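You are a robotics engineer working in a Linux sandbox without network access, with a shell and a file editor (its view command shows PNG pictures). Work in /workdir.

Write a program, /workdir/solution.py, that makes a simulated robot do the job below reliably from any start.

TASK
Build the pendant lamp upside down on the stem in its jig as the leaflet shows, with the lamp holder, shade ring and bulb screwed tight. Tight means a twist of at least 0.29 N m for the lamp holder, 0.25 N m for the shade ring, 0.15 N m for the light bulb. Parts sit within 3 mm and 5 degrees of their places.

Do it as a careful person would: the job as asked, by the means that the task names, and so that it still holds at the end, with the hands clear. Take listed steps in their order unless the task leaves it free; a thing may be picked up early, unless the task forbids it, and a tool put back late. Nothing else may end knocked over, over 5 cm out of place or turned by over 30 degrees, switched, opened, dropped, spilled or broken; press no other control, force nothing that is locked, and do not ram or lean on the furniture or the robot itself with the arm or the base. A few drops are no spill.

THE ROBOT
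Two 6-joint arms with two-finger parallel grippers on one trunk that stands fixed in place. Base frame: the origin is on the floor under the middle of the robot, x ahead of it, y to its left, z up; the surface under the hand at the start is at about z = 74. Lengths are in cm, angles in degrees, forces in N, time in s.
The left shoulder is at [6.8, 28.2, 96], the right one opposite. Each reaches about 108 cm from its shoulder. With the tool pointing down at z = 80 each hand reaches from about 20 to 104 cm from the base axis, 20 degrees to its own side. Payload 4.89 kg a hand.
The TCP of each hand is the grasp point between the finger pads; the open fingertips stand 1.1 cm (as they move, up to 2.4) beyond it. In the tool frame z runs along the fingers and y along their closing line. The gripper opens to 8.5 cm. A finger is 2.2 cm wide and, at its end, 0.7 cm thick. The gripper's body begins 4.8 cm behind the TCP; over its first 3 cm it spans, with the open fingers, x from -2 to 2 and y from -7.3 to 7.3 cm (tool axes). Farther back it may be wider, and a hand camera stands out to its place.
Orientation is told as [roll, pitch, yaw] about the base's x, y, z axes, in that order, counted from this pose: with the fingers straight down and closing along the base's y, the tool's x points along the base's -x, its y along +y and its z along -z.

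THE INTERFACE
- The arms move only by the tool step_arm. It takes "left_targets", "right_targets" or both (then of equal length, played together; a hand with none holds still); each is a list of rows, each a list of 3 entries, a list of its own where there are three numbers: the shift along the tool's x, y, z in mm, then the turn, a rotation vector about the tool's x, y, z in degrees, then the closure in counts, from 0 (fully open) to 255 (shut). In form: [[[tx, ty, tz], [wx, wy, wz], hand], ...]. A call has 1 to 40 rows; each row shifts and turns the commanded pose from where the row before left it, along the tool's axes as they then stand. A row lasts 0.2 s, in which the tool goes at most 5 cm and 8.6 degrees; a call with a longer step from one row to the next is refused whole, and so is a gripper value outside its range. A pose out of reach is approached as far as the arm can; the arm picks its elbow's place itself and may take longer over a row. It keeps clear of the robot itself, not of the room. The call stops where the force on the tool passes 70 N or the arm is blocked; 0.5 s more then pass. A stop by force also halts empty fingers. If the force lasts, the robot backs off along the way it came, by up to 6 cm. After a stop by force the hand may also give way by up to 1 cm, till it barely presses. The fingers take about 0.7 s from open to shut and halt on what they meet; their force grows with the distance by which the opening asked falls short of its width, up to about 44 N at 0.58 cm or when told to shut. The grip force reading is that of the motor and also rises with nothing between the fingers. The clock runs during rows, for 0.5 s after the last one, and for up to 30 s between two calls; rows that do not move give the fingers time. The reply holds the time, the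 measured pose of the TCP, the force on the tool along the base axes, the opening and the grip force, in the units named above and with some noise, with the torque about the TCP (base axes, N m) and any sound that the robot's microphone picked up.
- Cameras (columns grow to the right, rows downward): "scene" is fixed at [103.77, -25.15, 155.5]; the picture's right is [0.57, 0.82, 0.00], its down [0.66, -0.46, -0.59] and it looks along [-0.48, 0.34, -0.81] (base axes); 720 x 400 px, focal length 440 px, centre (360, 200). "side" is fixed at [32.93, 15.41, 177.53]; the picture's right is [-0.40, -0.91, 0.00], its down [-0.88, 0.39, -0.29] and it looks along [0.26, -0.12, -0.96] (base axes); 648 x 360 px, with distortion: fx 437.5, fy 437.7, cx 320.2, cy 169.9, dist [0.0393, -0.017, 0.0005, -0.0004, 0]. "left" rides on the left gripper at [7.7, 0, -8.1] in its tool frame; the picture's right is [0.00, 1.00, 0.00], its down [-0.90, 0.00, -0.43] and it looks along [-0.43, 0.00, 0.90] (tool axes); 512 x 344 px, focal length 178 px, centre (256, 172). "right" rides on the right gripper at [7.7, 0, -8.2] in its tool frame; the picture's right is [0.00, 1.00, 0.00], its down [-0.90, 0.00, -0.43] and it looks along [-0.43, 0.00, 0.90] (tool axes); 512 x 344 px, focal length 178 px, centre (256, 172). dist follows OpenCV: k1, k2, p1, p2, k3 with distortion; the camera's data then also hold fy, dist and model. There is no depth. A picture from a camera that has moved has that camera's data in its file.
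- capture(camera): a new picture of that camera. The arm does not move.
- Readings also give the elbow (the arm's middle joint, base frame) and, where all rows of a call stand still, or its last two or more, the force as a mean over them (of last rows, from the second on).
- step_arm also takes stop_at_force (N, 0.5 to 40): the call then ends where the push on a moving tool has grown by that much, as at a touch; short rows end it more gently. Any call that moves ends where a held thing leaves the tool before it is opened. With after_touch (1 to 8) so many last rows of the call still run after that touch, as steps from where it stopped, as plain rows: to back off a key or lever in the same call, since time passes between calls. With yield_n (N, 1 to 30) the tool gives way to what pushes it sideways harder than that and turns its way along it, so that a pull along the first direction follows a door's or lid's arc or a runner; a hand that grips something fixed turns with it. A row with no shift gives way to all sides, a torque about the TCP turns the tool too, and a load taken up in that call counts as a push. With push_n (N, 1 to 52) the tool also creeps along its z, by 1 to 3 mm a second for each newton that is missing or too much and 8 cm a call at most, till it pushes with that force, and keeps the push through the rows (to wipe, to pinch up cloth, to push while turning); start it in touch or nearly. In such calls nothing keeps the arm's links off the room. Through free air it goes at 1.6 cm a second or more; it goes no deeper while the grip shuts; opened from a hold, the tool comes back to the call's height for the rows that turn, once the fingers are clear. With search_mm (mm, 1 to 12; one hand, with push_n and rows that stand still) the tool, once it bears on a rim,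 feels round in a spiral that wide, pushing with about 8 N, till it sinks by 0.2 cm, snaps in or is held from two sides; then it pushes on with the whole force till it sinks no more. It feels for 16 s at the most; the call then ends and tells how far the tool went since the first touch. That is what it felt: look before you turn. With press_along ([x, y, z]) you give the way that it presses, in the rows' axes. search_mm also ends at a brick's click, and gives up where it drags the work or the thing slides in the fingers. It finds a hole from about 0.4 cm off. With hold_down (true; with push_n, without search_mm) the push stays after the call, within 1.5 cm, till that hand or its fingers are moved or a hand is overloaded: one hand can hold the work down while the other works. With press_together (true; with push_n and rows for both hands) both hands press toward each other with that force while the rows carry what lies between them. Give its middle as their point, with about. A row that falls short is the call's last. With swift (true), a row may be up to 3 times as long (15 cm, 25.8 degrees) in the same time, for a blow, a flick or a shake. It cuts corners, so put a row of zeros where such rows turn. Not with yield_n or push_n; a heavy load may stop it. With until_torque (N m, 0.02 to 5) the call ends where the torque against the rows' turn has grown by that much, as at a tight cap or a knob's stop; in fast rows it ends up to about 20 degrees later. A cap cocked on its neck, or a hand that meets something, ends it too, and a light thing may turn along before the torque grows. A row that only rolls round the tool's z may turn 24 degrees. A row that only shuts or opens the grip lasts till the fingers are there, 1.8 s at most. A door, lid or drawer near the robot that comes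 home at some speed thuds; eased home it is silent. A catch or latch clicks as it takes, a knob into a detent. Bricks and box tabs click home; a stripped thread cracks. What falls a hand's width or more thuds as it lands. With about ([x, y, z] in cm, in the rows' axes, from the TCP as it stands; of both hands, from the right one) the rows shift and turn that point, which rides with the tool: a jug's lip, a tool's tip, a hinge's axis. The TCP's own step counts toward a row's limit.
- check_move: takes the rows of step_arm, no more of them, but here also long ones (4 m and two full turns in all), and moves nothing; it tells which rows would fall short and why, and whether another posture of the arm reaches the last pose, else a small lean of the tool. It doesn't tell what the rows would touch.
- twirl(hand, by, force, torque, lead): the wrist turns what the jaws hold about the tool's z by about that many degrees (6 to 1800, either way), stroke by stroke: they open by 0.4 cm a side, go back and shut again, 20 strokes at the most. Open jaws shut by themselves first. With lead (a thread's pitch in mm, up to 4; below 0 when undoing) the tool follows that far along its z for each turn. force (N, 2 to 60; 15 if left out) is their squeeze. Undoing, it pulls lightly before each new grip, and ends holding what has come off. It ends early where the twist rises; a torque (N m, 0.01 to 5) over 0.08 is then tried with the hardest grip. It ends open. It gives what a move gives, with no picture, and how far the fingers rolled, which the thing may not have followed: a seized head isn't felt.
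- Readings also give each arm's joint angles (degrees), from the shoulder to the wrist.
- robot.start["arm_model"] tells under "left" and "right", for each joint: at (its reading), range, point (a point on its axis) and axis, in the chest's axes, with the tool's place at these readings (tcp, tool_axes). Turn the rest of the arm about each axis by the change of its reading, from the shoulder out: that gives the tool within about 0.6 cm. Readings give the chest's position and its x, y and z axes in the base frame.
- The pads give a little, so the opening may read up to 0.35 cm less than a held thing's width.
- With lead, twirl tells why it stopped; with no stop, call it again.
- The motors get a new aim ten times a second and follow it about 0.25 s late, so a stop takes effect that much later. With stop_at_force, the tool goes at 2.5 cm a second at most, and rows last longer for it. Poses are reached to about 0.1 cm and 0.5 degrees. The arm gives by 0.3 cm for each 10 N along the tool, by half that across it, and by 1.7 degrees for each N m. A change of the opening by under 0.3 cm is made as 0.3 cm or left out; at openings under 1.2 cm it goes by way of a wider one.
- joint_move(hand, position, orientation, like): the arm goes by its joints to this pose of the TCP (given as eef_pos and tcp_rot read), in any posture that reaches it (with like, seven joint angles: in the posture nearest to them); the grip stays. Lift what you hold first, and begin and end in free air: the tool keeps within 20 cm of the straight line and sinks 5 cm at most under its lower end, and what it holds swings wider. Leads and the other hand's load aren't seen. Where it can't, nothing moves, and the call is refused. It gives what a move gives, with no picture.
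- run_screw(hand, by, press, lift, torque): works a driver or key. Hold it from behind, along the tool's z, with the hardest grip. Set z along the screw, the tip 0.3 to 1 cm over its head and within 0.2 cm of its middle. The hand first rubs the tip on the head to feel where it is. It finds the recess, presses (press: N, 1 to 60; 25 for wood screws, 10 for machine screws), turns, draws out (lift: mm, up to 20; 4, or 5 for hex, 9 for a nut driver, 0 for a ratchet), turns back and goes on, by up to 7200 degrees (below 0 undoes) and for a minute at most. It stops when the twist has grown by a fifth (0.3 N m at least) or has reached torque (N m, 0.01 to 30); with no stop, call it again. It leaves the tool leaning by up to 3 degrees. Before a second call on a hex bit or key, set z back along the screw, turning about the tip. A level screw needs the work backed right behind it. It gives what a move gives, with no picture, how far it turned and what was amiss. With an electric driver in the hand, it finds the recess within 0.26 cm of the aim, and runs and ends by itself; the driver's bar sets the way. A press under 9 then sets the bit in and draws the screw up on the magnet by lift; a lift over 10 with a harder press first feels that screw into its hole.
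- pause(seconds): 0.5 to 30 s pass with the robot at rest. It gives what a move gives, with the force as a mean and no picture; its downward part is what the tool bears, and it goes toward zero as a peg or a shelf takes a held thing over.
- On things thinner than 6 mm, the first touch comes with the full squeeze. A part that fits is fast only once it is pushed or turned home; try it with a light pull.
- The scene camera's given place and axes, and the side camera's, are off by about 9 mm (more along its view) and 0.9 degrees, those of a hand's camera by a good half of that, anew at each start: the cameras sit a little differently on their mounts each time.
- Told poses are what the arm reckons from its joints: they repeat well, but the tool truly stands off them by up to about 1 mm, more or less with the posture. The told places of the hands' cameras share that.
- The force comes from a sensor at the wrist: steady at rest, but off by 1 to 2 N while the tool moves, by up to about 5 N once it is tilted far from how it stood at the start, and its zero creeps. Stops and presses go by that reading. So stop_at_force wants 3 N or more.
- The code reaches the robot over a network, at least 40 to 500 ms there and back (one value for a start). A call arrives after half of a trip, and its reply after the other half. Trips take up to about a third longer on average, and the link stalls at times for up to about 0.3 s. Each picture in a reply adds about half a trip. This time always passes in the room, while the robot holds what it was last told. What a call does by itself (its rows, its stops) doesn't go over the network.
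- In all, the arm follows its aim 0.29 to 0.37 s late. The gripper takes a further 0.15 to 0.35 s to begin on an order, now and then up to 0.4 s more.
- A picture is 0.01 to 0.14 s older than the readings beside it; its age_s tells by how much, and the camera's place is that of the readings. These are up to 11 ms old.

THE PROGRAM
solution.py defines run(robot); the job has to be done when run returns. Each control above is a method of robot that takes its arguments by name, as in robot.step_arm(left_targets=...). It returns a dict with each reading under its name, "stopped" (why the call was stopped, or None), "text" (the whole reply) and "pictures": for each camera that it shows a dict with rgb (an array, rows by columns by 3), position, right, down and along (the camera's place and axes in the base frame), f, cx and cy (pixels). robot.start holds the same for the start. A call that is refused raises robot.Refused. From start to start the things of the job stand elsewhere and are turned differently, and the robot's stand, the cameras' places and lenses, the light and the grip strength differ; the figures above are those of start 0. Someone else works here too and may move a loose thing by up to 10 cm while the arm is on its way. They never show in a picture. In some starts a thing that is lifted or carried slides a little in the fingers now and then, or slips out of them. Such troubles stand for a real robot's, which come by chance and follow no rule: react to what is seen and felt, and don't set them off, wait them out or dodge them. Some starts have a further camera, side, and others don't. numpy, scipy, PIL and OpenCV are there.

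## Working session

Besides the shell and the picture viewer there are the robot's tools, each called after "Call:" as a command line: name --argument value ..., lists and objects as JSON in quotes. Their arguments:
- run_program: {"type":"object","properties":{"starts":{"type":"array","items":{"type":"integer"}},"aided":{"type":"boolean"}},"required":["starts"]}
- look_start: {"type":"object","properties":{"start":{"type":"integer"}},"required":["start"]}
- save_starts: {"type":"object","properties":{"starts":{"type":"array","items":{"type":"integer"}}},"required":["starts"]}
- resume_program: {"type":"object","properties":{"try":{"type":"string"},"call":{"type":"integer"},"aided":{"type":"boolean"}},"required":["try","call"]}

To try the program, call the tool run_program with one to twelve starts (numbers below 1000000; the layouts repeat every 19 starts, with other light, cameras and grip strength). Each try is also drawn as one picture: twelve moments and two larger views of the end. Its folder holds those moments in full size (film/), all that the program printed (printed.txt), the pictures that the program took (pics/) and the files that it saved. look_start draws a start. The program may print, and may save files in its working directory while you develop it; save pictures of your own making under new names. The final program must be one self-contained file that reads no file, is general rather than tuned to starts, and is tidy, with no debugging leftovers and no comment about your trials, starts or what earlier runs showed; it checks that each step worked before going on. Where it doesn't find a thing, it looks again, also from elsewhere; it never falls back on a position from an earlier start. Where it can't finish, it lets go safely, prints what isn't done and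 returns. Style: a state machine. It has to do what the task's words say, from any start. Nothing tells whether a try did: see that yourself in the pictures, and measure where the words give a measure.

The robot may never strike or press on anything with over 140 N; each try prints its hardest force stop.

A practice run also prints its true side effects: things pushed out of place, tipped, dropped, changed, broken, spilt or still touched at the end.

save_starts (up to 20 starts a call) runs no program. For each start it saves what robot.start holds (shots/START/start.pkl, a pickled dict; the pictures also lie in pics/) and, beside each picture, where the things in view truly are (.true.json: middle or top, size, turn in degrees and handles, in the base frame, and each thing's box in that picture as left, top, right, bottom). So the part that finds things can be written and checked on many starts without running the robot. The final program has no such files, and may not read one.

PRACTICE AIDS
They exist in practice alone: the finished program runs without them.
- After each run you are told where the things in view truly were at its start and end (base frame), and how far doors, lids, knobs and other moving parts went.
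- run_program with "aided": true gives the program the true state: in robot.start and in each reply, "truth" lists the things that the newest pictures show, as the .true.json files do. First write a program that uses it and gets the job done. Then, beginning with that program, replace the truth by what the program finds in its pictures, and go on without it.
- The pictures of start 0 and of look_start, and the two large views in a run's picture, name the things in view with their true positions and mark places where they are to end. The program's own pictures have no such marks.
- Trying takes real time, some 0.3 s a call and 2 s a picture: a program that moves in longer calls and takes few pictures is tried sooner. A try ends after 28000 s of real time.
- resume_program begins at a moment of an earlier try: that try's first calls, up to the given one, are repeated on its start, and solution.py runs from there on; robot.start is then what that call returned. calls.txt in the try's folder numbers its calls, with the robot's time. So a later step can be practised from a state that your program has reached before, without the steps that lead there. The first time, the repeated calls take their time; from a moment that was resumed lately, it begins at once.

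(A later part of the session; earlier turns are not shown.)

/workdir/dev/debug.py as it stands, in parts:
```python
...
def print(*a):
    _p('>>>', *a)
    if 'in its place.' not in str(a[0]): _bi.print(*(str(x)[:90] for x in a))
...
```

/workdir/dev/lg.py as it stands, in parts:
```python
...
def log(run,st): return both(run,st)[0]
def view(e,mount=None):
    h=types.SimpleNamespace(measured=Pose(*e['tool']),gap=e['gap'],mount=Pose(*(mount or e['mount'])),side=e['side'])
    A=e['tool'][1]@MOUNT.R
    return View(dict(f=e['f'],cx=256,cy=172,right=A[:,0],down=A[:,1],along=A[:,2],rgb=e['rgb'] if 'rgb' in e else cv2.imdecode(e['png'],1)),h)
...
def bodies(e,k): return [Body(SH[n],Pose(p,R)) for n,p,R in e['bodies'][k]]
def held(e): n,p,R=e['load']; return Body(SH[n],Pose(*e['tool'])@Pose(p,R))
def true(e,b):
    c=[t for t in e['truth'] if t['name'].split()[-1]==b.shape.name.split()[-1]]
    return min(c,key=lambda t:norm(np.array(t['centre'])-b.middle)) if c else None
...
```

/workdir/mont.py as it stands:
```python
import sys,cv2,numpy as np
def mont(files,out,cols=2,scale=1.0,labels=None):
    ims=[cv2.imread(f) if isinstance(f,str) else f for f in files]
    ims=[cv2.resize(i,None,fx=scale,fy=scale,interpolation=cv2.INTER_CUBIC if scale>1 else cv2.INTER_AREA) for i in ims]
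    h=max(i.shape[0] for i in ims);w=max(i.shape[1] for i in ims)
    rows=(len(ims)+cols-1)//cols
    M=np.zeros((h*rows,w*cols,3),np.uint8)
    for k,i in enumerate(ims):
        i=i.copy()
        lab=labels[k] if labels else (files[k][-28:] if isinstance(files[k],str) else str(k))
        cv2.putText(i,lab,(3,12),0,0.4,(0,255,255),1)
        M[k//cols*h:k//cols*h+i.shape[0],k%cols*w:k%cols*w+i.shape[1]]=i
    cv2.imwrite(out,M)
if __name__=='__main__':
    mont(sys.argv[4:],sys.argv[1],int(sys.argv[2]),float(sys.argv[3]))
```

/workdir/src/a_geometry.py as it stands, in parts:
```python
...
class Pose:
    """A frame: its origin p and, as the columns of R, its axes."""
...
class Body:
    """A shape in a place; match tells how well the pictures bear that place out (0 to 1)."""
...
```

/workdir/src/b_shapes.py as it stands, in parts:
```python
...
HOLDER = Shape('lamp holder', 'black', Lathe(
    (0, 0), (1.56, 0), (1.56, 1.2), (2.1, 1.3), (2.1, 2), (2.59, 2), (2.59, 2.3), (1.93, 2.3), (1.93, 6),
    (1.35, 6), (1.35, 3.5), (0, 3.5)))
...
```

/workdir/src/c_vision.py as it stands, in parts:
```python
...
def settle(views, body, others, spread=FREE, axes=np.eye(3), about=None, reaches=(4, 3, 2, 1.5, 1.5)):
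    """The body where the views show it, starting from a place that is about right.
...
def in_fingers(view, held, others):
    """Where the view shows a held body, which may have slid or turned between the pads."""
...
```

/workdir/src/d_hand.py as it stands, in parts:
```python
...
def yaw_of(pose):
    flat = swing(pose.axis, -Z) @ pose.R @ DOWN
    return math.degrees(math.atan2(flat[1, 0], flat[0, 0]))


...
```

```bash
cd /workdir && grep -n -B42 -A10 ">>> MOUNT: the washer does" runs/020_start14/log.txt | cut -c1-300; echo -----; grep -n -B8 -A2 ">>> PICK: the shade has" runs/020_start14/log.txt runs/020_start39/log.txt | cut -c20-330
```

```text
203-   #156 340s r n1  [44.97, -20.18, 85.1] [0.2, 0.0, 0.0] F[-0.2, 0.0, -0.2] T[-0.01, -0.02, 0.01] g7.71/0  
204-   #157 342s r n5  [44.98, -20.17, 79.08] [0.2, 0.0, 0.0] F[-0.1, -0.1, 0.5] T[-0.03, 0.02, 0.02] g7.71/0  
205-   LOOK 33
206-   REALIGN washer mid [ 44.89 -20.25  74.22] axis [-0. -0.  1.] tilt 0.0 m0.88  ERR [0.09 0.05 0.02] truetilt 0 grasp 0.0
207-   #159 343s r n1  [44.97, -20.17, 79.09] [0.2, 0.0, 0.0] F[-0.2, -0.1, 0.5] T[-0.01, 0.01, 0.01] g7.71/0  
208-   #160 345s r n2  [44.99, -20.18, 78.11] [0.2, 0.0, 0.0] F[0.0, -0.1, 0.2] T[-0.01, 0.02, 0.01] g7.71/0  
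209-   #161 347s r n7 {'stop_at_force': 6} [44.97, -20.17, 76.07] [0.2, 0.0, 0.0] F[-0.2, -0.3, 0.5] T[0.02, -0.01, 0.0] g7.71/0  
210-   #162 349s r n1  [44.97, -20.16, 76.09] [0.2, 0.0, 0.0] F[0.0, -0.1, 0.2] T[0.0, 0.02, 0.01] g5.47/35  
211-   #163 351s r n5 {'stop_at_force': 12} [44.93, -20.17, 78.56] [0.2, 0.0, 0.0] F[0.0, -0.4, -0.2] T[0.03, 0.03, -0.01] g5.47/34  
212-   LOOK 34
213-   LOAD [ 0.08 -0.01  1.87] moved [ 0. -0. -0.] 0.1  ERR [ 0.05  0.03 -0.01] truetilt 0
214-== mount (call 164, 351s, step 3)
215-   #166 358s r n26  [62.27, -4.93, 90.87] [0.5, -0.2, 0.0] F[-0.3, -0.1, -0.4] T[0.01, -0.01, 0.0] g5.47/35  
216-   LOOK 35
217-   LOAD [ 0.08 -0.01  1.87] moved [ 0. -0. -0.] 0.0  ERR [ 0.1  -0.02 -0.  ] truetilt 0
218-   #169 361s r n2  [62.27, -4.94, 90.87] [0.5, -0.2, 0.0] F[-0.2, -0.3, -0.6] T[0.04, 0.0, 0.0] g5.47/35  
219-   #170 362s r n3  [62.27, -4.94, 89.34] [0.5, -0.2, 0.0] F[-0.1, 0.2, 0.5] T[-0.03, -0.01, -0.01] g5.47/35  
220-   #171 365s r n33 {'stop_at_force': 4} [62.3, -4.93, 88.1] [0.5, -0.2, 0.0] F[0.2, -0.2, 0.2] T[-0.01, 0.0, 0.01] g5.47/35 STOP 
221-   #172 372s r n3 {'push_n': 5, 'search_mm': 3} [62.31, -5.07, 87.91] [0.7, -0.3, -0.6] F[-0.2, 0.4, 0.8] T[-0.07, -0.01, 0.0] g5.47/35 STOP the right tool went since the first touch: [0.02, -0.12, -0.19] | stopped in row 3 (right hand): it sank and bears again, or is held from two sides; the co
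222-   #173 374s r n8 {'stop_at_force': 15} [62.28, -5.14, 90.78] [0.7, -0.3, -0.6] F[-0.2, -0.2, -0.5] T[0.0, -0.01, -0.01] g5.47/34  
223-   #175 376s r n4  [62.17, -5.03, 91.81] [0.4, 0.1, -0.1] F[-0.1, -0.1, -0.8] T[-0.01, 0.0, -0.01] g5.47/35  
224-   LOOK 36
225-   LOAD [0.02 0.01 1.95] moved [-0.06  0.02  0.08] 25.2  ERR [ 0.15 -0.01 -0.04] truetilt 26
226-   #178 379s r n5  [61.29, -5.03, 91.71] [0.1, -25.1, 0.0] F[1.0, 0.6, 0.3] T[-0.12, 0.18, -0.04] g5.47/35  
227-   LOOK 37
228-   LOAD [0.01 0.01 1.95] moved [-0. -0.  0.] 0.0  ERR [ 0.2  -0.02 -0.06] truetilt 1
229-   #181 382s r n2  [61.29, -5.03, 91.71] [0.1, -25.0, 0.0] F[0.6, 0.3, 0.0] T[-0.09, 0.11, -0.03] g5.47/35  
230-   #182 384s r n5  [61.28, -4.96, 89.15] [0.1, -25.0, 0.0] F[0.3, 0.1, 0.2] T[-0.07, 0.11, 0.0] g5.47/35  
231-   #183 387s r n33 {'stop_at_force': 4} [61.31, -4.97, 87.77] [0.1, -25.0, 0.0] F[0.4, 0.3, 0.4] T[-0.1, 0.11, -0.01] g5.47/35 STOP 
232-   #184 391s r n3 {'push_n': 5, 'search_mm': 4} [61.32, -5.01, 87.66] [0.8, -25.5, -0.9] F[1.6, 0.3, 0.4] T[-0.09, 0.15, -0.01] g5.47/35 STOP the right tool went since the first touch: [0.01, -0.03, -0.05] | stopped in row 3 (right hand): it sank and bears again, or is held from two sides; the c
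233-   #185 394s r n11 {'stop_at_force': 15} [61.33, -5.07, 91.72] [0.8, -25.4, -0.9] F[0.6, -0.2, -0.3] T[-0.02, 0.1, 0.0] g5.47/35  
234-   #187 396s r n4  [61.31, -5.03, 92.63] [0.4, -25.1, -0.3] F[0.7, 0.6, -0.4] T[-0.13, 0.11, -0.04] g5.47/35  
235-   LOOK 38
236-   LOAD [0.21 0.01 1.64] moved [ 0.19  0.   -0.31] 18.4  ERR [-0.08 -0.02  0.16] truetilt 20
237-   #190 399s r n4  [62.16, -5.06, 92.6] [0.3, -6.8, -0.2] F[0.2, -0.3, 0.2] T[0.0, 0.04, 0.03] g5.47/35  
238-   LOOK 39
239-   LOAD [0.21 0.   1.64] moved [ 0. -0.  0.] 0.1  ERR [-0.05 -0.05  0.25] truetilt 1
240-   #193 402s r n2  [62.15, -5.05, 92.59] [0.3, -6.8, -0.2] F[0.1, 0.0, -0.2] T[-0.04, 0.04, 0.01] g5.47/34  
241-   #194 404s r n6  [62.15, -5.05, 89.05] [0.3, -6.8, -0.2] F[-0.4, -0.3, 0.5] T[0.01, -0.02, 0.01] g5.44/34  
242-   #195 406s r n33 {'stop_at_force': 4} [62.13, -5.07, 88.58] [0.3, -6.8, -0.2] F[0.3, 0.1, 0.7] T[-0.05, 0.07, 0.01] g5.44/34 STOP 
243-   #196 410s r n3 {'push_n': 5, 'search_mm': 5} [62.0, -4.99, 87.81] [0.0, -6.3, -0.2] F[-0.2, -0.3, 0.6] T[0.01, 0.0, 0.03] g5.44/33 STOP the right tool went since the first touch: [-0.16, 0.06, -0.77] | stopped in row 3 (right hand): it sank and bears again, or is held from two sides; the comm
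244-   #197 413s r n12 {'stop_at_force': 15} [62.0, -5.03, 92.53] [0.0, -6.3, -0.2] F[0.1, 0.1, -0.3] T[-0.05, 0.03, 0.0] g5.44/33  
245:>>> MOUNT: the washer does not go into its place
246-== recover (call 197, 413s, step 3)
247-== put_down (call 197, 413s, step 3)
248-   #199 420s r n25  [54.05, 13.04, 77.79] [0.2, -6.8, 30.1] F[0.2, -0.1, 0.1] T[-0.01, 0.05, 0.03] g5.44/34  
249-   LOOK 40
250-   LOAD [0.09 0.   1.85] moved [-0.12 -0.    0.22] 15.5  ERR [0.06 0.01 0.04] truetilt 16
251-   #202 422s r n3  [53.48, 12.66, 78.01] [1.3, -22.4, 30.0] F[0.8, 0.4, 0.0] T[-0.1, 0.14, 0.01] g5.44/34  
252-   LOOK 41
253-   LOAD [0.09 0.   1.85] moved [-0.  0.  0.] 0.1  ERR [0.1  0.01 0.06] truetilt 1
254-   #205 425s r n2  [53.49, 12.66, 77.99] [1.3, -22.3, 30.0] F[0.6, 0.3, 0.4] T[-0.1, 0.14, 0.0] g5.44/34  
255-   #206 428s r n19 {'stop_at_force': 3} [53.54, 12.72, 76.37] [1.3, -22.3, 30.0] F[0.5, 0.2, 1.3] T[-0.08, 0.15, 0.02] g5.44/34 STOP 
-----
g.txt-381-   LOOK 63
g.txt-382-   REALIGN shade mid [57.48 27.04 75.82] axis [0. 0. 1.] tilt 0.0 m0.76  ERR [-0.02  0.04  0.02] truetilt 0 grasp 1.0
g.txt-383-   #310 621s l n1  [57.56, 18.37, 81.51] [10.1, -0.2, 0.1] F[-0.4, 0.5, 0.7] T[-0.12, -0.07, 0.01] g2.64/0  
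g.txt-384-   #311 622s l n3  [57.62, 18.61, 80.58] [10.1, -0.2, 0.1] F[0.5, 0.6, 1.1] T[-0.14, 0.06, 0.01] g2.64/0  
g.txt-385-   #312 623s l n2  [57.46, 18.43, 80.61] [10.1, -0.2, -0.4] F[0.3, 1.0, 1.0] T[-0.18, 0.05, 0.02] g2.64/0  
g.txt-386-   #313 626s l n7 {'stop_at_force': 6} [57.48, 18.81, 78.6] [10.1, -0.2, -0.4] F[0.2, 1.2, 0.5] T[-0.21, 0.03, 0.02] g2.64/0  
g.txt-387-   #314 627s l n1  [57.47, 18.81, 78.59] [9.9, -0.2, -0.3] F[-0.4, 0.7, 0.7] T[-0.23, 0.0, 0.02] g0.40/31  
g.txt-388-   #315 629s l n5 {'stop_at_force': 12} [57.49, 18.8, 81.08] [10.1, -0.2, -0.4] F[-0.2, 0.8, 0.8] T[-0.16, -0.04, -0.02] g0.00/28 STOP stopped in row 5 (left hand): the held thing left the tool; the commanded pose is now the measured one
g.txt:389:>>> PICK: the shade has slipped out of the fingers
g.txt-390-== recover (call 315, 629s, step 4)
g.txt-391-   #316 631s l n6  [57.46, 17.22, 87.55] [9.8, 0.0, 0.1] F[-0.2, 0.6, 0.9] T[-0.14, -0.03, -0.02] g0.00/28  

g.txt-326-   #253 477s l n4  [66.32, 21.05, 81.57] [9.9, -0.2, -0.3] F[-0.1, -0.5, 1.0] T[0.04, -0.01, 0.02] g2.66/0  
g.txt-327-   LOOK 51
g.txt-328-   REALIGN shade mid [66.29 29.85 75.79] axis [ 0. -0.  1.] tilt 0.0 m0.77  ERR [-0.01  0.05 -0.01] truetilt 0 grasp 1.0
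g.txt-329-   #255 479s l n1  [66.31, 21.04, 81.59] [9.9, -0.2, -0.4] F[-0.3, -0.6, 1.1] T[0.06, -0.03, 0.01] g2.66/0  
g.txt-330-   #256 480s l n2  [66.29, 21.21, 80.63] [9.9, -0.1, -0.3] F[-0.5, -0.6, 1.0] T[0.06, -0.07, 0.0] g2.66/0  
g.txt-331-   #257 482s l n7 {'stop_at_force': 6} [66.33, 21.6, 78.62] [9.9, -0.2, -0.3] F[-0.7, -0.4, 0.6] T[0.04, -0.1, -0.01] g2.66/0  
g.txt-332-   #258 484s l n1  [66.32, 21.59, 78.61] [9.7, -0.2, -0.4] F[-0.8, -0.7, 0.9] T[-0.04, -0.11, 0.0] g0.44/20  
g.txt-333-   #259 485s l n5 {'stop_at_force': 12} [66.28, 21.6, 81.07] [9.9, -0.2, -0.4] F[-0.4, -0.1, 0.2] T[0.0, -0.06, 0.0] g0.00/17 STOP stopped in row 5 (left hand): the held thing left the tool; the commanded pose is now the measured one
g.txt:334:>>> PICK: the shade has slipped out of the fingers
g.txt-335-== recover (call 259, 485s, step 4)
g.txt-336-   #260 487s l n6  [66.26, 20.05, 87.47] [10.2, 0.1, 0.1] F[-0.4, -0.2, 0.5] T[0.02, -0.06, 0.0] g0.00/18  
```

```bash
cd /workdir && cat > dev/t11.py <<'E'
from lg import *
import glob,re,sys
rows=[]
for d in sorted(glob.glob('/workdir/runs/0*_start*')):
  run,st=map(int,re.findall(r'(\d+)_start(\d+)',d)[0])
  if run<int(sys.argv[1]): continue
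  L=log(run,st)
  for i,e in enumerate(L):
    if e['state']!='mount' or e['done'] not in (3,4,5,6,7): continue
    v=view(e); h=held(e); built=bodies(e,'built'); jig=Pose(*e['jig'])
    h=in_fingers(v,h,built)
    t=true(e,h); 
    if not t or abs(t['tilt']%180)>3 : continue
    H=Body(HOLDER,Pose(jig.p+6.7*Z)); oth=[h]+[b for b in built if b.shape is not HOLDER]
    tj=np.array([62,round(jig.p[1]/5)*5,0]); trel=(np.array(t['centre'])-tj)[:2]
    out=[(h.middle-jig.p)[:2]-trel]
    for sp in ((.2,.2,.02,.1,.1,.1),(.2,.2,.1,.1,.1,.1)):
        f=settle([v],H,oth,sp,reaches=(3,2,1.5,1.5)); out.append((h.middle-f.middle)[:2]-trel)
    h2=settle([v],h,built,(.2,.2,.05,.3,.3,.3),reaches=(2,1.5,1.5)); f=settle([v],H,oth,(.2,.2,.05,.1,.1,.1),reaches=(3,2,1.5,1.5)); out.append((h2.middle-f.middle)[:2]-trel)
    print(run,st,i,h.shape.name[:8].ljust(8),e['side'][0],'yaw %4.0f'%yaw_of(v.tool),'true',trel,'err',*out,'m%.2f'%f.match,'dz %.2f'%(f.middle-H.middle)[2])
    rows.append((h.shape.name,np.array(out)))
for n in sorted({r[0] for r in rows}):
    a=np.array([r[1] for r in rows if r[0]==n]); print(n,len(a),'mean',*a.mean(0),'rms',*np.sqrt((a**2).mean(0)))
E
cd dev && OMP_NUM_THREADS=1 timeout 560 python3 t11.py 19
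```

```text
19 39 43 washer   r yaw    0 true [0.  0.1] err [-0.01 -0.06] [-0.   -0.06] [ 0.03 -0.06] [ 0.01 -0.03] m0.77 dz 0.02
19 39 120 shade    l yaw   -0 true [-0.3 -0.1] err [0.05 0.04] [0.07 0.07] [0.07 0.07] [0.07 0.07] m0.57 dz -0.00
19 39 121 shade    l yaw   -0 true [0. 0.] err [0.05 0.02] [0.07 0.04] [0.06 0.04] [0.07 0.03] m0.63 dz -0.00
19 39 126 washer   r yaw   -0 true [0. 0.] err [-0.02 -0.05] [-0.02 -0.05] [-0.01 -0.05] [-0.01 -0.01] m0.60 dz 0.00
19 39 131 shade ri r yaw  120 true [0.  0.1] err [-0.08  0.13] [-0.09  0.17] [-0.09  0.19] [-0.07  0.14] m0.70 dz 0.01
19 39 132 shade ri r yaw  120 true [ 0.1 -0.1] err [-0.11  0.16] [-0.12  0.21] [-0.13  0.22] [-0.11  0.18] m0.61 dz 0.00
19 42 34 washer   r yaw   -0 true [-0.1  0. ] err [ 0.   -0.05] [ 0.02 -0.06] [ 0.03 -0.06] [ 0.08 -0.05] m0.78 dz 0.01
19 42 79 shade    l yaw    0 true [ 0.1 -0.1] err [-0.06  0.06] [-0.04  0.03] [-0.05  0.03] [-0.04  0.02] m0.72 dz -0.00
19 42 84 washer   r yaw  -20 true [-0.1  0. ] err [-0.    0.01] [-0.01 -0.01] [-0.01 -0.01] [-0.02  0.01] m0.59 dz 0.00
19 42 89 shade ri r yaw  120 true [-0.1  0. ] err [ 0.05 -0.04] [ 0.02 -0.01] [ 0.03 -0.02] [-0.    0.01] m0.78 dz -0.00
19 42 95 bulb     r yaw  120 true [0.1 0. ] err [-0.04  0.03] [-0.07  0.09] [-0.06  0.09] [-0.06  0.08] m0.00 dz 0.00
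20 1 46 washer   r yaw    0 true [0. 0.] err [-0.03 -0.04] [ 0.01 -0.03] [ 0.03 -0.03] [ 0.04 -0.02] m0.72 dz 0.01
20 1 56 shade    l yaw    0 true [ 0.  -0.1] err [ 0.   -0.01] [-0.  0.] [-0. -0.] [-0.01 -0.01] m0.64 dz -0.00
20 1 61 washer   r yaw    0 true [0. 0.] err [-0.03  0.02] [-0.01  0.  ] [0.01 0.  ] [0.04 0.01] m0.47 dz 0.01
20 1 66 shade ri r yaw  120 true [0.1 0. ] err [-0.    0.03] [-0.03  0.06] [-0.03  0.06] [-0.03  0.09] m0.73 dz 0.00
20 1 71 bulb     r yaw  120 true [0.  0.1] err [ 0.27 -0.33] [ 0.3  -0.27] [ 0.3  -0.27] [ 0.32 -0.29] m0.00 dz -0.00
20 1 73 bulb     r yaw  120 true [0.1 0. ] err [ 0.21 -0.29] [ 0.23 -0.2 ] [ 0.23 -0.2 ] [ 0.24 -0.22] m0.00 dz 0.00
20 11 34 washer   r yaw    0 true [0.1 0. ] err [-0.04 -0.01] [-0.02 -0.  ] [0.02 0.  ] [0.05 0.  ] m0.76 dz 0.03
20 11 59 shade    l yaw   -0 true [0. 0.] err [ 0.05 -0.01] [0.03 0.01] [0.03 0.  ] [0.03 0.01] m0.70 dz -0.00
20 11 64 washer   r yaw   30 true [0.  0.1] err [-0.04 -0.05] [-0.1  -0.05] [-0.09 -0.04] [-0.07 -0.01] m0.59 dz 0.01
20 11 69 shade ri r yaw  120 true [0.  0.1] err [-0.03 -0.04] [-0.06 -0.03] [-0.06 -0.02] [-0.08  0.01] m0.74 dz 0.00
20 11 74 bulb     r yaw  120 true [0.  0.1] err [ 0.01 -0.01] [-0.05  0.04] [-0.05  0.04] [-0.05  0.04] m0.00 dz -0.00
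20 14 35 washer   r yaw    0 true [0.1 0.1] err [ 0.01 -0.06] [ 0.03 -0.05] [ 0.06 -0.05] [ 0.05 -0.03] m0.78 dz 0.02
20 14 37 washer   r yaw    0 true [-0.1  0. ] err [ 0.11 -0.05] [ 0.14 -0.03] [ 0.14 -0.03] [ 0.1  -0.03] m0.72 dz -0.00
20 14 39 washer   r yaw   -0 true [0.2 0. ] err [-0.14 -0.08] [-0.13 -0.03] [-0.12 -0.03] [-0.12 -0.03] m0.76 dz 0.01
20 14 55 washer   l yaw   20 true [0. 0.] err [-0.01 -0.03] [-0.01 -0.02] [ 0.03 -0.01] [0.01 0.01] m0.80 dz 0.02
20 14 74 shade    l yaw   -0 true [0.1 0.1] err [ 0.02 -0.07] [ 0.03 -0.05] [ 0.03 -0.05] [ 0.03 -0.05] m0.60 dz -0.00
20 14 79 washer   r yaw   -0 true [-0.1  0. ] err [0.05 0.01] [0.04 0.01] [0.04 0.01] [0.05 0.01] m0.58 dz -0.00
20 14 84 shade ri r yaw  120 true [0. 0.] err [-0.02 -0.03] [-0.03  0.  ] [-0.03  0.  ] [-0.06  0.05] m0.69 dz -0.00
20 14 89 bulb     r yaw  120 true [0.  0.1] err [-0.04 -0.06] [-0.04 -0.01] [-0.04 -0.01] [-0.04 -0.01] m0.00 dz -0.00
20 3 43 washer   r yaw   40 true [0. 0.] err [-0.02 -0.01] [-0.01  0.01] [0.01 0.03] [0.   0.03] m0.79 dz 0.02
20 3 53 shade    l yaw    0 true [0.1 0. ] err [0.01 0.04] [0.02 0.04] [0.02 0.04] [0.06 0.02] m0.72 dz -0.00
20 3 54 shade    l yaw   -0 true [0. 0.] err [0.01 0.01] [ 0.01 -0.01] [ 0.01 -0.01] [ 0.01 -0.01] m0.58 dz -0.00
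20 3 59 washer   r yaw  -40 true [0. 0.] err [-0.05 -0.06] [-0.06 -0.02] [-0.05 -0.03] [-0.01 -0.05] m0.68 dz 0.01
20 3 64 shade ri r yaw  120 true [-0.1  0. ] err [0.   0.03] [0.02 0.01] [0.   0.03] [0.02 0.03] m0.75 dz 0.01
20 3 69 bulb     r yaw  120 true [0.1 0. ] err [-0.08  0.05] [-0.09  0.11] [-0.08  0.1 ] [-0.08  0.1 ] m0.00 dz -0.00
20 39 43 washer   r yaw    0 true [ 0.1 -0.1] err [-0.06  0.05] [-0.03  0.03] [0.02 0.03] [0.03 0.02] m0.76 dz 0.03
20 39 72 shade    l yaw    0 true [ 0.  -0.1] err [-0.03  0.09] [-0.03  0.09] [-0.03  0.09] [-0.03 -0.03] m0.62 dz -0.00
20 39 77 washer   r yaw   -0 true [0.  0.1] err [ 0.06 -0.07] [ 0.05 -0.06] [ 0.05 -0.06] [ 0.05 -0.06] m0.60 dz 0.00
20 39 82 shade ri r yaw  120 true [0.  0.1] err [-0.02 -0.03] [-0.03 -0.04] [-0.03 -0.05] [-0.05  0.  ] m0.70 dz -0.00
20 39 87 bulb     r yaw  120 true [0. 0.] err [ 0.03 -0.07] [ 0.01 -0.04] [ 0.01 -0.05] [ 0.02 -0.03] m0.00 dz -0.00
20 42 47 washer   r yaw    0 true [-0.1  0. ] err [ 0.01 -0.06] [ 0.04 -0.05] [ 0.04 -0.05] [ 0.06 -0.05] m0.75 dz -0.00
20 42 57 shade    l yaw    0 true [0.  0.1] err [ 0.05 -0.01] [0.06 0.02] [0.06 0.02] [0.06 0.03] m0.66 dz -0.00
20 42 81 washer   r yaw    0 true [-0.1  0.1] err [-0.01 -0.03] [-0.01 -0.01] [-0.01 -0.01] [0.   0.01] m0.59 dz -0.00
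20 42 86 shade ri r yaw  120 true [0. 0.] err [-0.  0.] [-0.05  0.07] [-0.04  0.06] [-0.05  0.06] m0.80 dz -0.00
20 42 91 bulb     r yaw  119 true [0. 0.] err [0.03 0.02] [-0.02  0.09] [-0.02  0.08] [-0.02  0.08] m0.00 dz -0.00
20 6 43 washer   r yaw   -0 true [-0.1  0. ] err [0.03 0.02] [0.06 0.03] [0.08 0.02] [0.07 0.  ] m0.72 dz 0.01
20 6 64 shade    l yaw   -0 true [-0.1  0. ] err [0.06 0.  ] [ 0.05 -0.01] [ 0.05 -0.  ] [0.05 0.  ] m0.75 dz -0.00
20 6 69 washer   r yaw  -60 true [0. 0.] err [-0.01 -0.02] [-0.01  0.01] [-0.  0.] [-0.01 -0.04] m0.65 dz 0.00
20 6 74 shade ri l yaw  120 true [-0.1  0. ] err [ 0.01 -0.02] [-0.02  0.  ] [-0.02  0.01] [-0.02 -0.02] m0.71 dz 0.00
20 6 79 bulb     r yaw  120 true [-0.1  0. ] err [0.05 0.05] [0.02 0.09] [0.02 0.09] [0.02 0.09] m0.00 dz -0.00
20 8 43 washer   r yaw  -40 true [0.  0.1] err [-0.03  0.  ] [ 0.02 -0.  ] [ 0.02 -0.01] [ 0.02 -0.03] m0.73 dz 0.00
20 8 53 shade    l yaw    0 true [0. 0.] err [0.   0.04] [0.03 0.05] [0.03 0.05] [0.03 0.04] m0.65 dz -0.00
20 8 64 washer   r yaw   60 true [0.2 0.1] err [-0.06 -0.11] [-0.07 -0.08] [-0.07 -0.09] [-0.03 -0.06] m0.63 dz -0.00
20 8 69 shade ri r yaw  120 true [0.1 0. ] err [-0.08 -0.06] [-0.11 -0.03] [-0.11 -0.04] [-0.12  0.01] m0.66 dz -0.00
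20 8 74 bulb     r yaw  120 true [0.1 0.1] err [-0.09  0.05] [-0.11  0.11] [-0.11  0.11] [-0.1  0.1] m0.00 dz -0.00
bulb 10 mean [ 0.04 -0.06] [ 0.02 -0.  ] [ 0.02 -0.  ] [ 0.02 -0.  ] rms [0.12 0.15] [0.13 0.13] [0.13 0.13] [0.14 0.13]
shade 12 mean [0.02 0.02] [0.03 0.02] [0.02 0.02] [0.03 0.01] rms [0.04 0.04] [0.04 0.04] [0.04 0.04] [0.05 0.03]
shade ring 11 mean [-0.03  0.01] [-0.04  0.04] [-0.05  0.04] [-0.05  0.05] rms [0.05 0.07] [0.06 0.09] [0.06 0.09] [0.07 0.08]
washer 23 mean [-0.01 -0.03] [-0.   -0.02] [ 0.01 -0.02] [ 0.02 -0.02] rms [0.05 0.05] [0.05 0.04] [0.05 0.04] [0.05 0.03]
```

```bash
cd /workdir && grep -n -i "shade" src_v1/*.py | grep -v '"""' | cut -c1-220; grep -h "slipped" runs/0*_start*/printed.txt | sort | uniq -c; for d in runs/01[3-9]_start* runs/020_start*; do n=$(grep -c "shade has slipped\|shade slipped" $d/printed.txt); g=$(grep -h -o " g[0-9.]*/[0-9]*" $d/log.txt 2>/dev/null| cut -d/ -f2 | sort -n | tail -1); echo -n "$(basename $d):$n/$g "; done; echo; grep -n -A14 "ERRAND left shade" runs/020_start39/log.txt | grep -v LOOK | cut -c1-200 | tail -22;  grep -n -B8 ">>> MOUNT: the shade" runs/020_start39/log.txt | cut -c1-200
```

```text
src_v1/b_shapes.py:11:SHADE = Shape('shade', 'green', Lathe(
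src_v1/b_shapes.py:14:RING = Shape('shade ring', 'black', Lathe((2, 0), (2.73, 0), (2.73, 0.15), (2.43, 0.15), (2.43, 1.5), (2, 1.5)))
src_v1/b_shapes.py:31:         BULB: (4.48, GLOBE_Z - 1.15), SHADE: (0.45, 2.2)}
src_v1/b_shapes.py:32:SHADE_WALL, SHADE_WALL_LEAN = 7.78, 10
src_v1/b_shapes.py:46:         Step(WASHER, 12.7, 9.05, 9.05), Step(SHADE, 12.7, 9.45, 9.45), Step(WASHER, 12.7, 9.78, 9.78),
src_v1/e_plan.py:29:        if body.shape is SHADE:
src_v1/e_plan.py:30:            tips = [Pose(Z * height + SHADE_WALL * out, attitude(yaw, np.cross(Z, out) * SHADE_WALL_LEAN))
src_v1/f_job.py:121:        spread = (0.4, 0.3, 0.4, 4, 6, 3) if held.shape is SHADE else (0.4, 0.04, 0.4, 1, 6, 1)
src_v1/f_job.py:122:        still = settle([view], held, self.bench.built, spread if held.shape is SHADE else (0.01,) * 3 + (0.05,) * 3, axes, pads)
src_v1/f_job.py:198:        if shape in (SHADE, BULB):
src_v1/f_job.py:201:        if shape is SHADE:
src_v1/f_job.py:202:            overhang = [Body(SHADE, bench.jig.pose.shifted(self.step.seat * Z))]
src_v1/f_job.py:257:        hand.load = Body(part.shape, pose if part.shape is SHADE else pose.shifted(-pinched[1] * Y))
      2 MOUNT: the shade has slipped out of the fingers
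      2 MOUNT: the washer has slipped out of the fingers
      2 PICK: the shade has slipped out of the fingers
      1 PICK: the shade ring has slipped out of the fingers
      1 PUT_DOWN: the washer has slipped out of the fingers
013_start0:0/ 014_start19:0/ 014_start20:0/ 014_start21:0/ 014_start22:0/ 014_start23:0/ 014_start24:0/ 014_start25:0/ 014_start26:0/ 014_start27:0/ 014_start28:0/ 014_start29:0/ 014_start30:0/ 015_start31:0/ 015_start32:0/ 015_start33:0/ 015_start34:0/ 015_start35:0/ 015_start36:0/ 015_start37:0/ 016_start0:0/ 017_start0:0/ 018_start38:0/ 018_start39:0/ 018_start40:0/ 018_start41:0/ 018_start42:0/ 018_start43:0/ 018_start44:0/ 018_start45:0/ 018_start46:0/ 018_start47:0/ 018_start48:0/ 018_start49:0/ 019_start39:0/23 019_start42:1/44 020_start1:0/39 020_start11:0/38 020_start14:1/35 020_start3:0/31 020_start39:2/22 020_start42:0/44 020_start6:0/40 020_start8:0/28 
374-   #292 550s l n1  [65.88, 39.51, 87.45] [-10.0, 0.0, 0.0] F[-0.4, -0.1, 0.5] T[0.04, -0.05, 0.02] g2.59/0  
375-   #293 552s l n5  [65.85, 38.52, 81.59] [-10.0, 0.0, 0.0] F[0.0, -0.1, 0.2] T[0.04, 0.02, 0.01] g2.59/0  
377-   REALIGN shade mid [65.89 29.77 75.79] axis [0. 0. 1.] tilt 0.0 m0.90  ERR [-0.01 -0.03 -0.01] truetilt 0 grasp 1.0
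378-   #295 553s l n1  [65.85, 38.53, 81.61] [-10.0, 0.0, 0.0] F[-0.1, 0.2, 0.3] T[0.0, 0.0, 0.01] g2.59/0  
379-   #296 554s l n2  [65.88, 38.39, 80.58] [-10.0, 0.0, 0.0] F[0.0, 0.0, 0.2] T[0.01, 0.01, 0.01] g2.59/0  
380-   #297 556s l n7 {'stop_at_force': 6} [65.91, 38.02, 78.59] [-10.0, 0.0, 0.0] F[-0.2, -0.2, 0.5] T[0.06, -0.02, 0.02] g2.59/0  
381-   #298 558s l n1  [65.9, 38.02, 78.59] [-9.9, -0.1, 0.0] F[-0.4, -0.4, 0.4] T[0.14, -0.02, -0.01] g0.30/18  
382-   #299 560s l n5 {'stop_at_force': 12} [65.91, 37.99, 81.08] [-9.8, 0.0, 0.0] F[-0.2, 0.0, -2.1] T[0.16, -0.02, 0.02] g0.30/18  
--
419:   ERRAND left shade mid [64.34 13.33 75.78] axis [0. 0. 1.] tilt 0.0 m0.91 MOUNT yaw -0 lean 10 slant 10 width 0.5 open 2.7 cost 1.00/1.04
420-== pick (call 329, 607s, step 4)
421-   #330 621s l n19  [64.35, 3.56, 87.43] [10.0, 0.2, 0.0] F[-0.5, -0.2, 0.5] T[0.02, -0.07, 0.0] g8.51/0  
422-   #331 622s l n1  [64.36, 3.56, 87.47] [10.0, 0.1, 0.0] F[-0.5, -0.2, 0.2] T[0.03, -0.08, 0.0] g8.51/0  
424-   REALIGN shade mid [64.34 13.35 75.79] axis [ 0. -0.  1.] tilt 0.0 m0.91  ERR [ 0.04  0.05 -0.01] truetilt 0 grasp 1.0
425-   #333 624s l n1  [64.36, 3.56, 87.46] [10.0, 0.1, 0.0] F[-0.4, -0.1, 0.5] T[0.01, -0.06, 0.0] g2.63/0  
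426-   #334 626s l n4  [64.39, 4.65, 81.52] [10.0, 0.1, 0.0] F[-0.7, -0.5, 0.7] T[0.06, -0.11, 0.01] g2.63/0  
428-   REALIGN shade mid [64.36 13.34 75.79] axis [ 0. -0.  1.] tilt 0.1 m0.91  ERR [ 0.06  0.04 -0.01] truetilt 0 grasp 1.0
429-   #336 627s l n1  [64.38, 4.64, 81.53] [10.0, 0.1, 0.0] F[-0.6, -0.5, 0.4] T[0.06, -0.08, 0.02] g2.63/0  
430-   #337 629s l n3  [64.38, 4.78, 80.53] [10.0, 0.2, 0.0] F[-0.5, -0.1, 0.8] T[0.01, -0.08, 0.01] g2.63/0  
431-   #338 631s l n7 {'stop_at_force': 6} [64.36, 5.12, 78.56] [10.0, 0.2, 0.0] F[-0.5, -0.3, 0.5] T[0.04, -0.06, 0.01] g2.63/0  
432-   #339 632s l n1  [64.36, 5.11, 78.53] [9.8, 0.2, 0.0] F[-0.8, -0.4, 0.4] T[-0.13, -0.06, 0.01] g0.30/18  
433-   #340 634s l n5 {'stop_at_force': 12} [64.39, 5.18, 81.05] [9.7, 0.2, 0.0] F[-0.5, -0.2, -1.7] T[-0.13, -0.07, -0.01] g0.30/18  
379-   #296 554s l n2  [65.88, 38.39, 80.58] [-10.0, 0.0, 0.0] F[0.0, 0.0, 0.2] T[0.01, 0.01, 0.01] g2.59/0  
380-   #297 556s l n7 {'stop_at_force': 6} [65.91, 38.02, 78.59] [-10.0, 0.0, 0.0] F[-0.2, -0.2, 0.5] T[0.06, -0.02, 0.02] g2.59/0  
381-   #298 558s l n1  [65.9, 38.02, 78.59] [-9.9, -0.1, 0.0] F[-0.4, -0.4, 0.4] T[0.14, -0.02, -0.01] g0.30/18  
382-   #299 560s l n5 {'stop_at_force': 12} [65.91, 37.99, 81.08] [-9.8, 0.0, 0.0] F[-0.2, 0.0, -2.1] T[0.16, -0.02, 0.02] g0.30/18  
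383-   LOOK 61
384-   LOAD [-0.57 -7.47  4.13] moved [-0.59  0.14 -0.05] 0.8  ERR [-0.02  0.03 -0.02] truetilt 1
385-== mount (call 300, 560s, step 4)
386-   #302 564s l n35  [63.35, 18.09, 82.03] [-9.6, -0.5, 0.1] F[0.0, 0.2, -0.1] T[-0.02, 0.01, 0.0] g0.00/17 STOP stopped in row 16 (left hand): the held thing left the tool; the commanded pose is n
387:>>> MOUNT: the shade has slipped out of the fingers
```

```bash
cd /workdir && ls runs/018_start39/; for d in runs/01[4-8]_start*; do f=$(ls $d/log.txt 2>/dev/null || echo $d/printed.txt); grep -H -i "left the tool" $f | cut -c1-210; done; echo; for d in runs/01[4-8]_start*; do f=$(ls $d/log.txt 2>/dev/null || echo $d/printed.txt); grep -o " g0\.[1-9][0-9]/[0-9]*" $f | head -1| tr '\n' ' '; done; echo; for d in runs/019_start* runs/020_start*; do grep -A1 "stop_at_force': 6" $d/log.txt | grep -o " g0\.[1-9][0-9]/[0-9]*" | tr '\n' ' '; echo -n '|'; done
```

```text
calls.txt
film
film.png
log.pkl
pics
printed.txt
solution.py
runs/018_start39/printed.txt:   #90 143s l n10  [65.69, -2.57, 85.61] [-0.3, -0.4, -0.1] F[0.0, -0.2, 0.3] T[0.03, 0.0, 0.0] g2.26/2 STOP heard: thud | stopped in row 7 (left hand): the held thing left the tool
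runs/018_start39/printed.txt:mount: the left hand was stopped in row 7 (left hand): the held thing left the tool; the commanded pose is now the measured one
runs/018_start42/printed.txt:   #111 191s l n9  [61.82, 0.09, 87.67] [0.0, -0.6, 0.2] F[-0.3, 0.2, 0.1] T[-0.04, -0.04, 0.0] g0.00/26 STOP stopped in row 8 (left hand): the held thing left the tool; the command
runs/018_start42/printed.txt:mount: the left hand was stopped in row 8 (left hand): the held thing left the tool; the commanded pose is now the measured one
runs/018_start42/printed.txt:   #232 442s r n13  [61.75, -2.57, 94.22] [0.4, -0.2, -0.1] F[0.3, -0.3, 0.0] T[0.05, 0.03, -0.01] g3.92/1 STOP heard: thud | stopped in row 9 (right hand): the held thing left the 
runs/018_start42/printed.txt:mount: the right hand was stopped in row 9 (right hand): the held thing left the tool; the commanded pose is now the measured one
runs/018_start46/printed.txt:   #304 574s r n18  [61.98, -14.88, 96.42] [0.4, -0.7, -60.0] F[-0.2, 0.6, 1.0] T[-0.07, -0.01, 0.03] g0.80/2 STOP heard: thud | stopped in row 15 (right hand): the held thing left 
runs/018_start46/printed.txt:mount: the right hand was stopped in row 15 (right hand): the held thing left the tool; the commanded pose is now the measured one
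runs/018_start47/printed.txt:   #248 500s l n17  [60.25, 40.67, 85.06] [-9.4, 0.2, 0.0] F[0.6, -0.5, -0.1] T[0.04, 0.11, -0.02] g0.00/34 STOP stopped in row 5 (left hand): the held thing left the tool; the comm
runs/018_start47/printed.txt:mount: the left hand was stopped in row 5 (left hand): the held thing left the tool; the commanded pose is now the measured one

 g0.51/42  g0.52/25  g0.44/19  g0.47/24  g0.26/38  g0.36/35  g0.51/37  g0.28/22  g0.29/37  g0.48/22 
 g0.44/20 | g0.40/41  g0.28/39 | g0.48/37 | g0.47/36 | g0.40/31  g0.29/30 | g0.48/29 | g0.44/20  g0.30/18  g0.30/18 | g0.40/40 | g0.43/36 | g0.29/23 |
```

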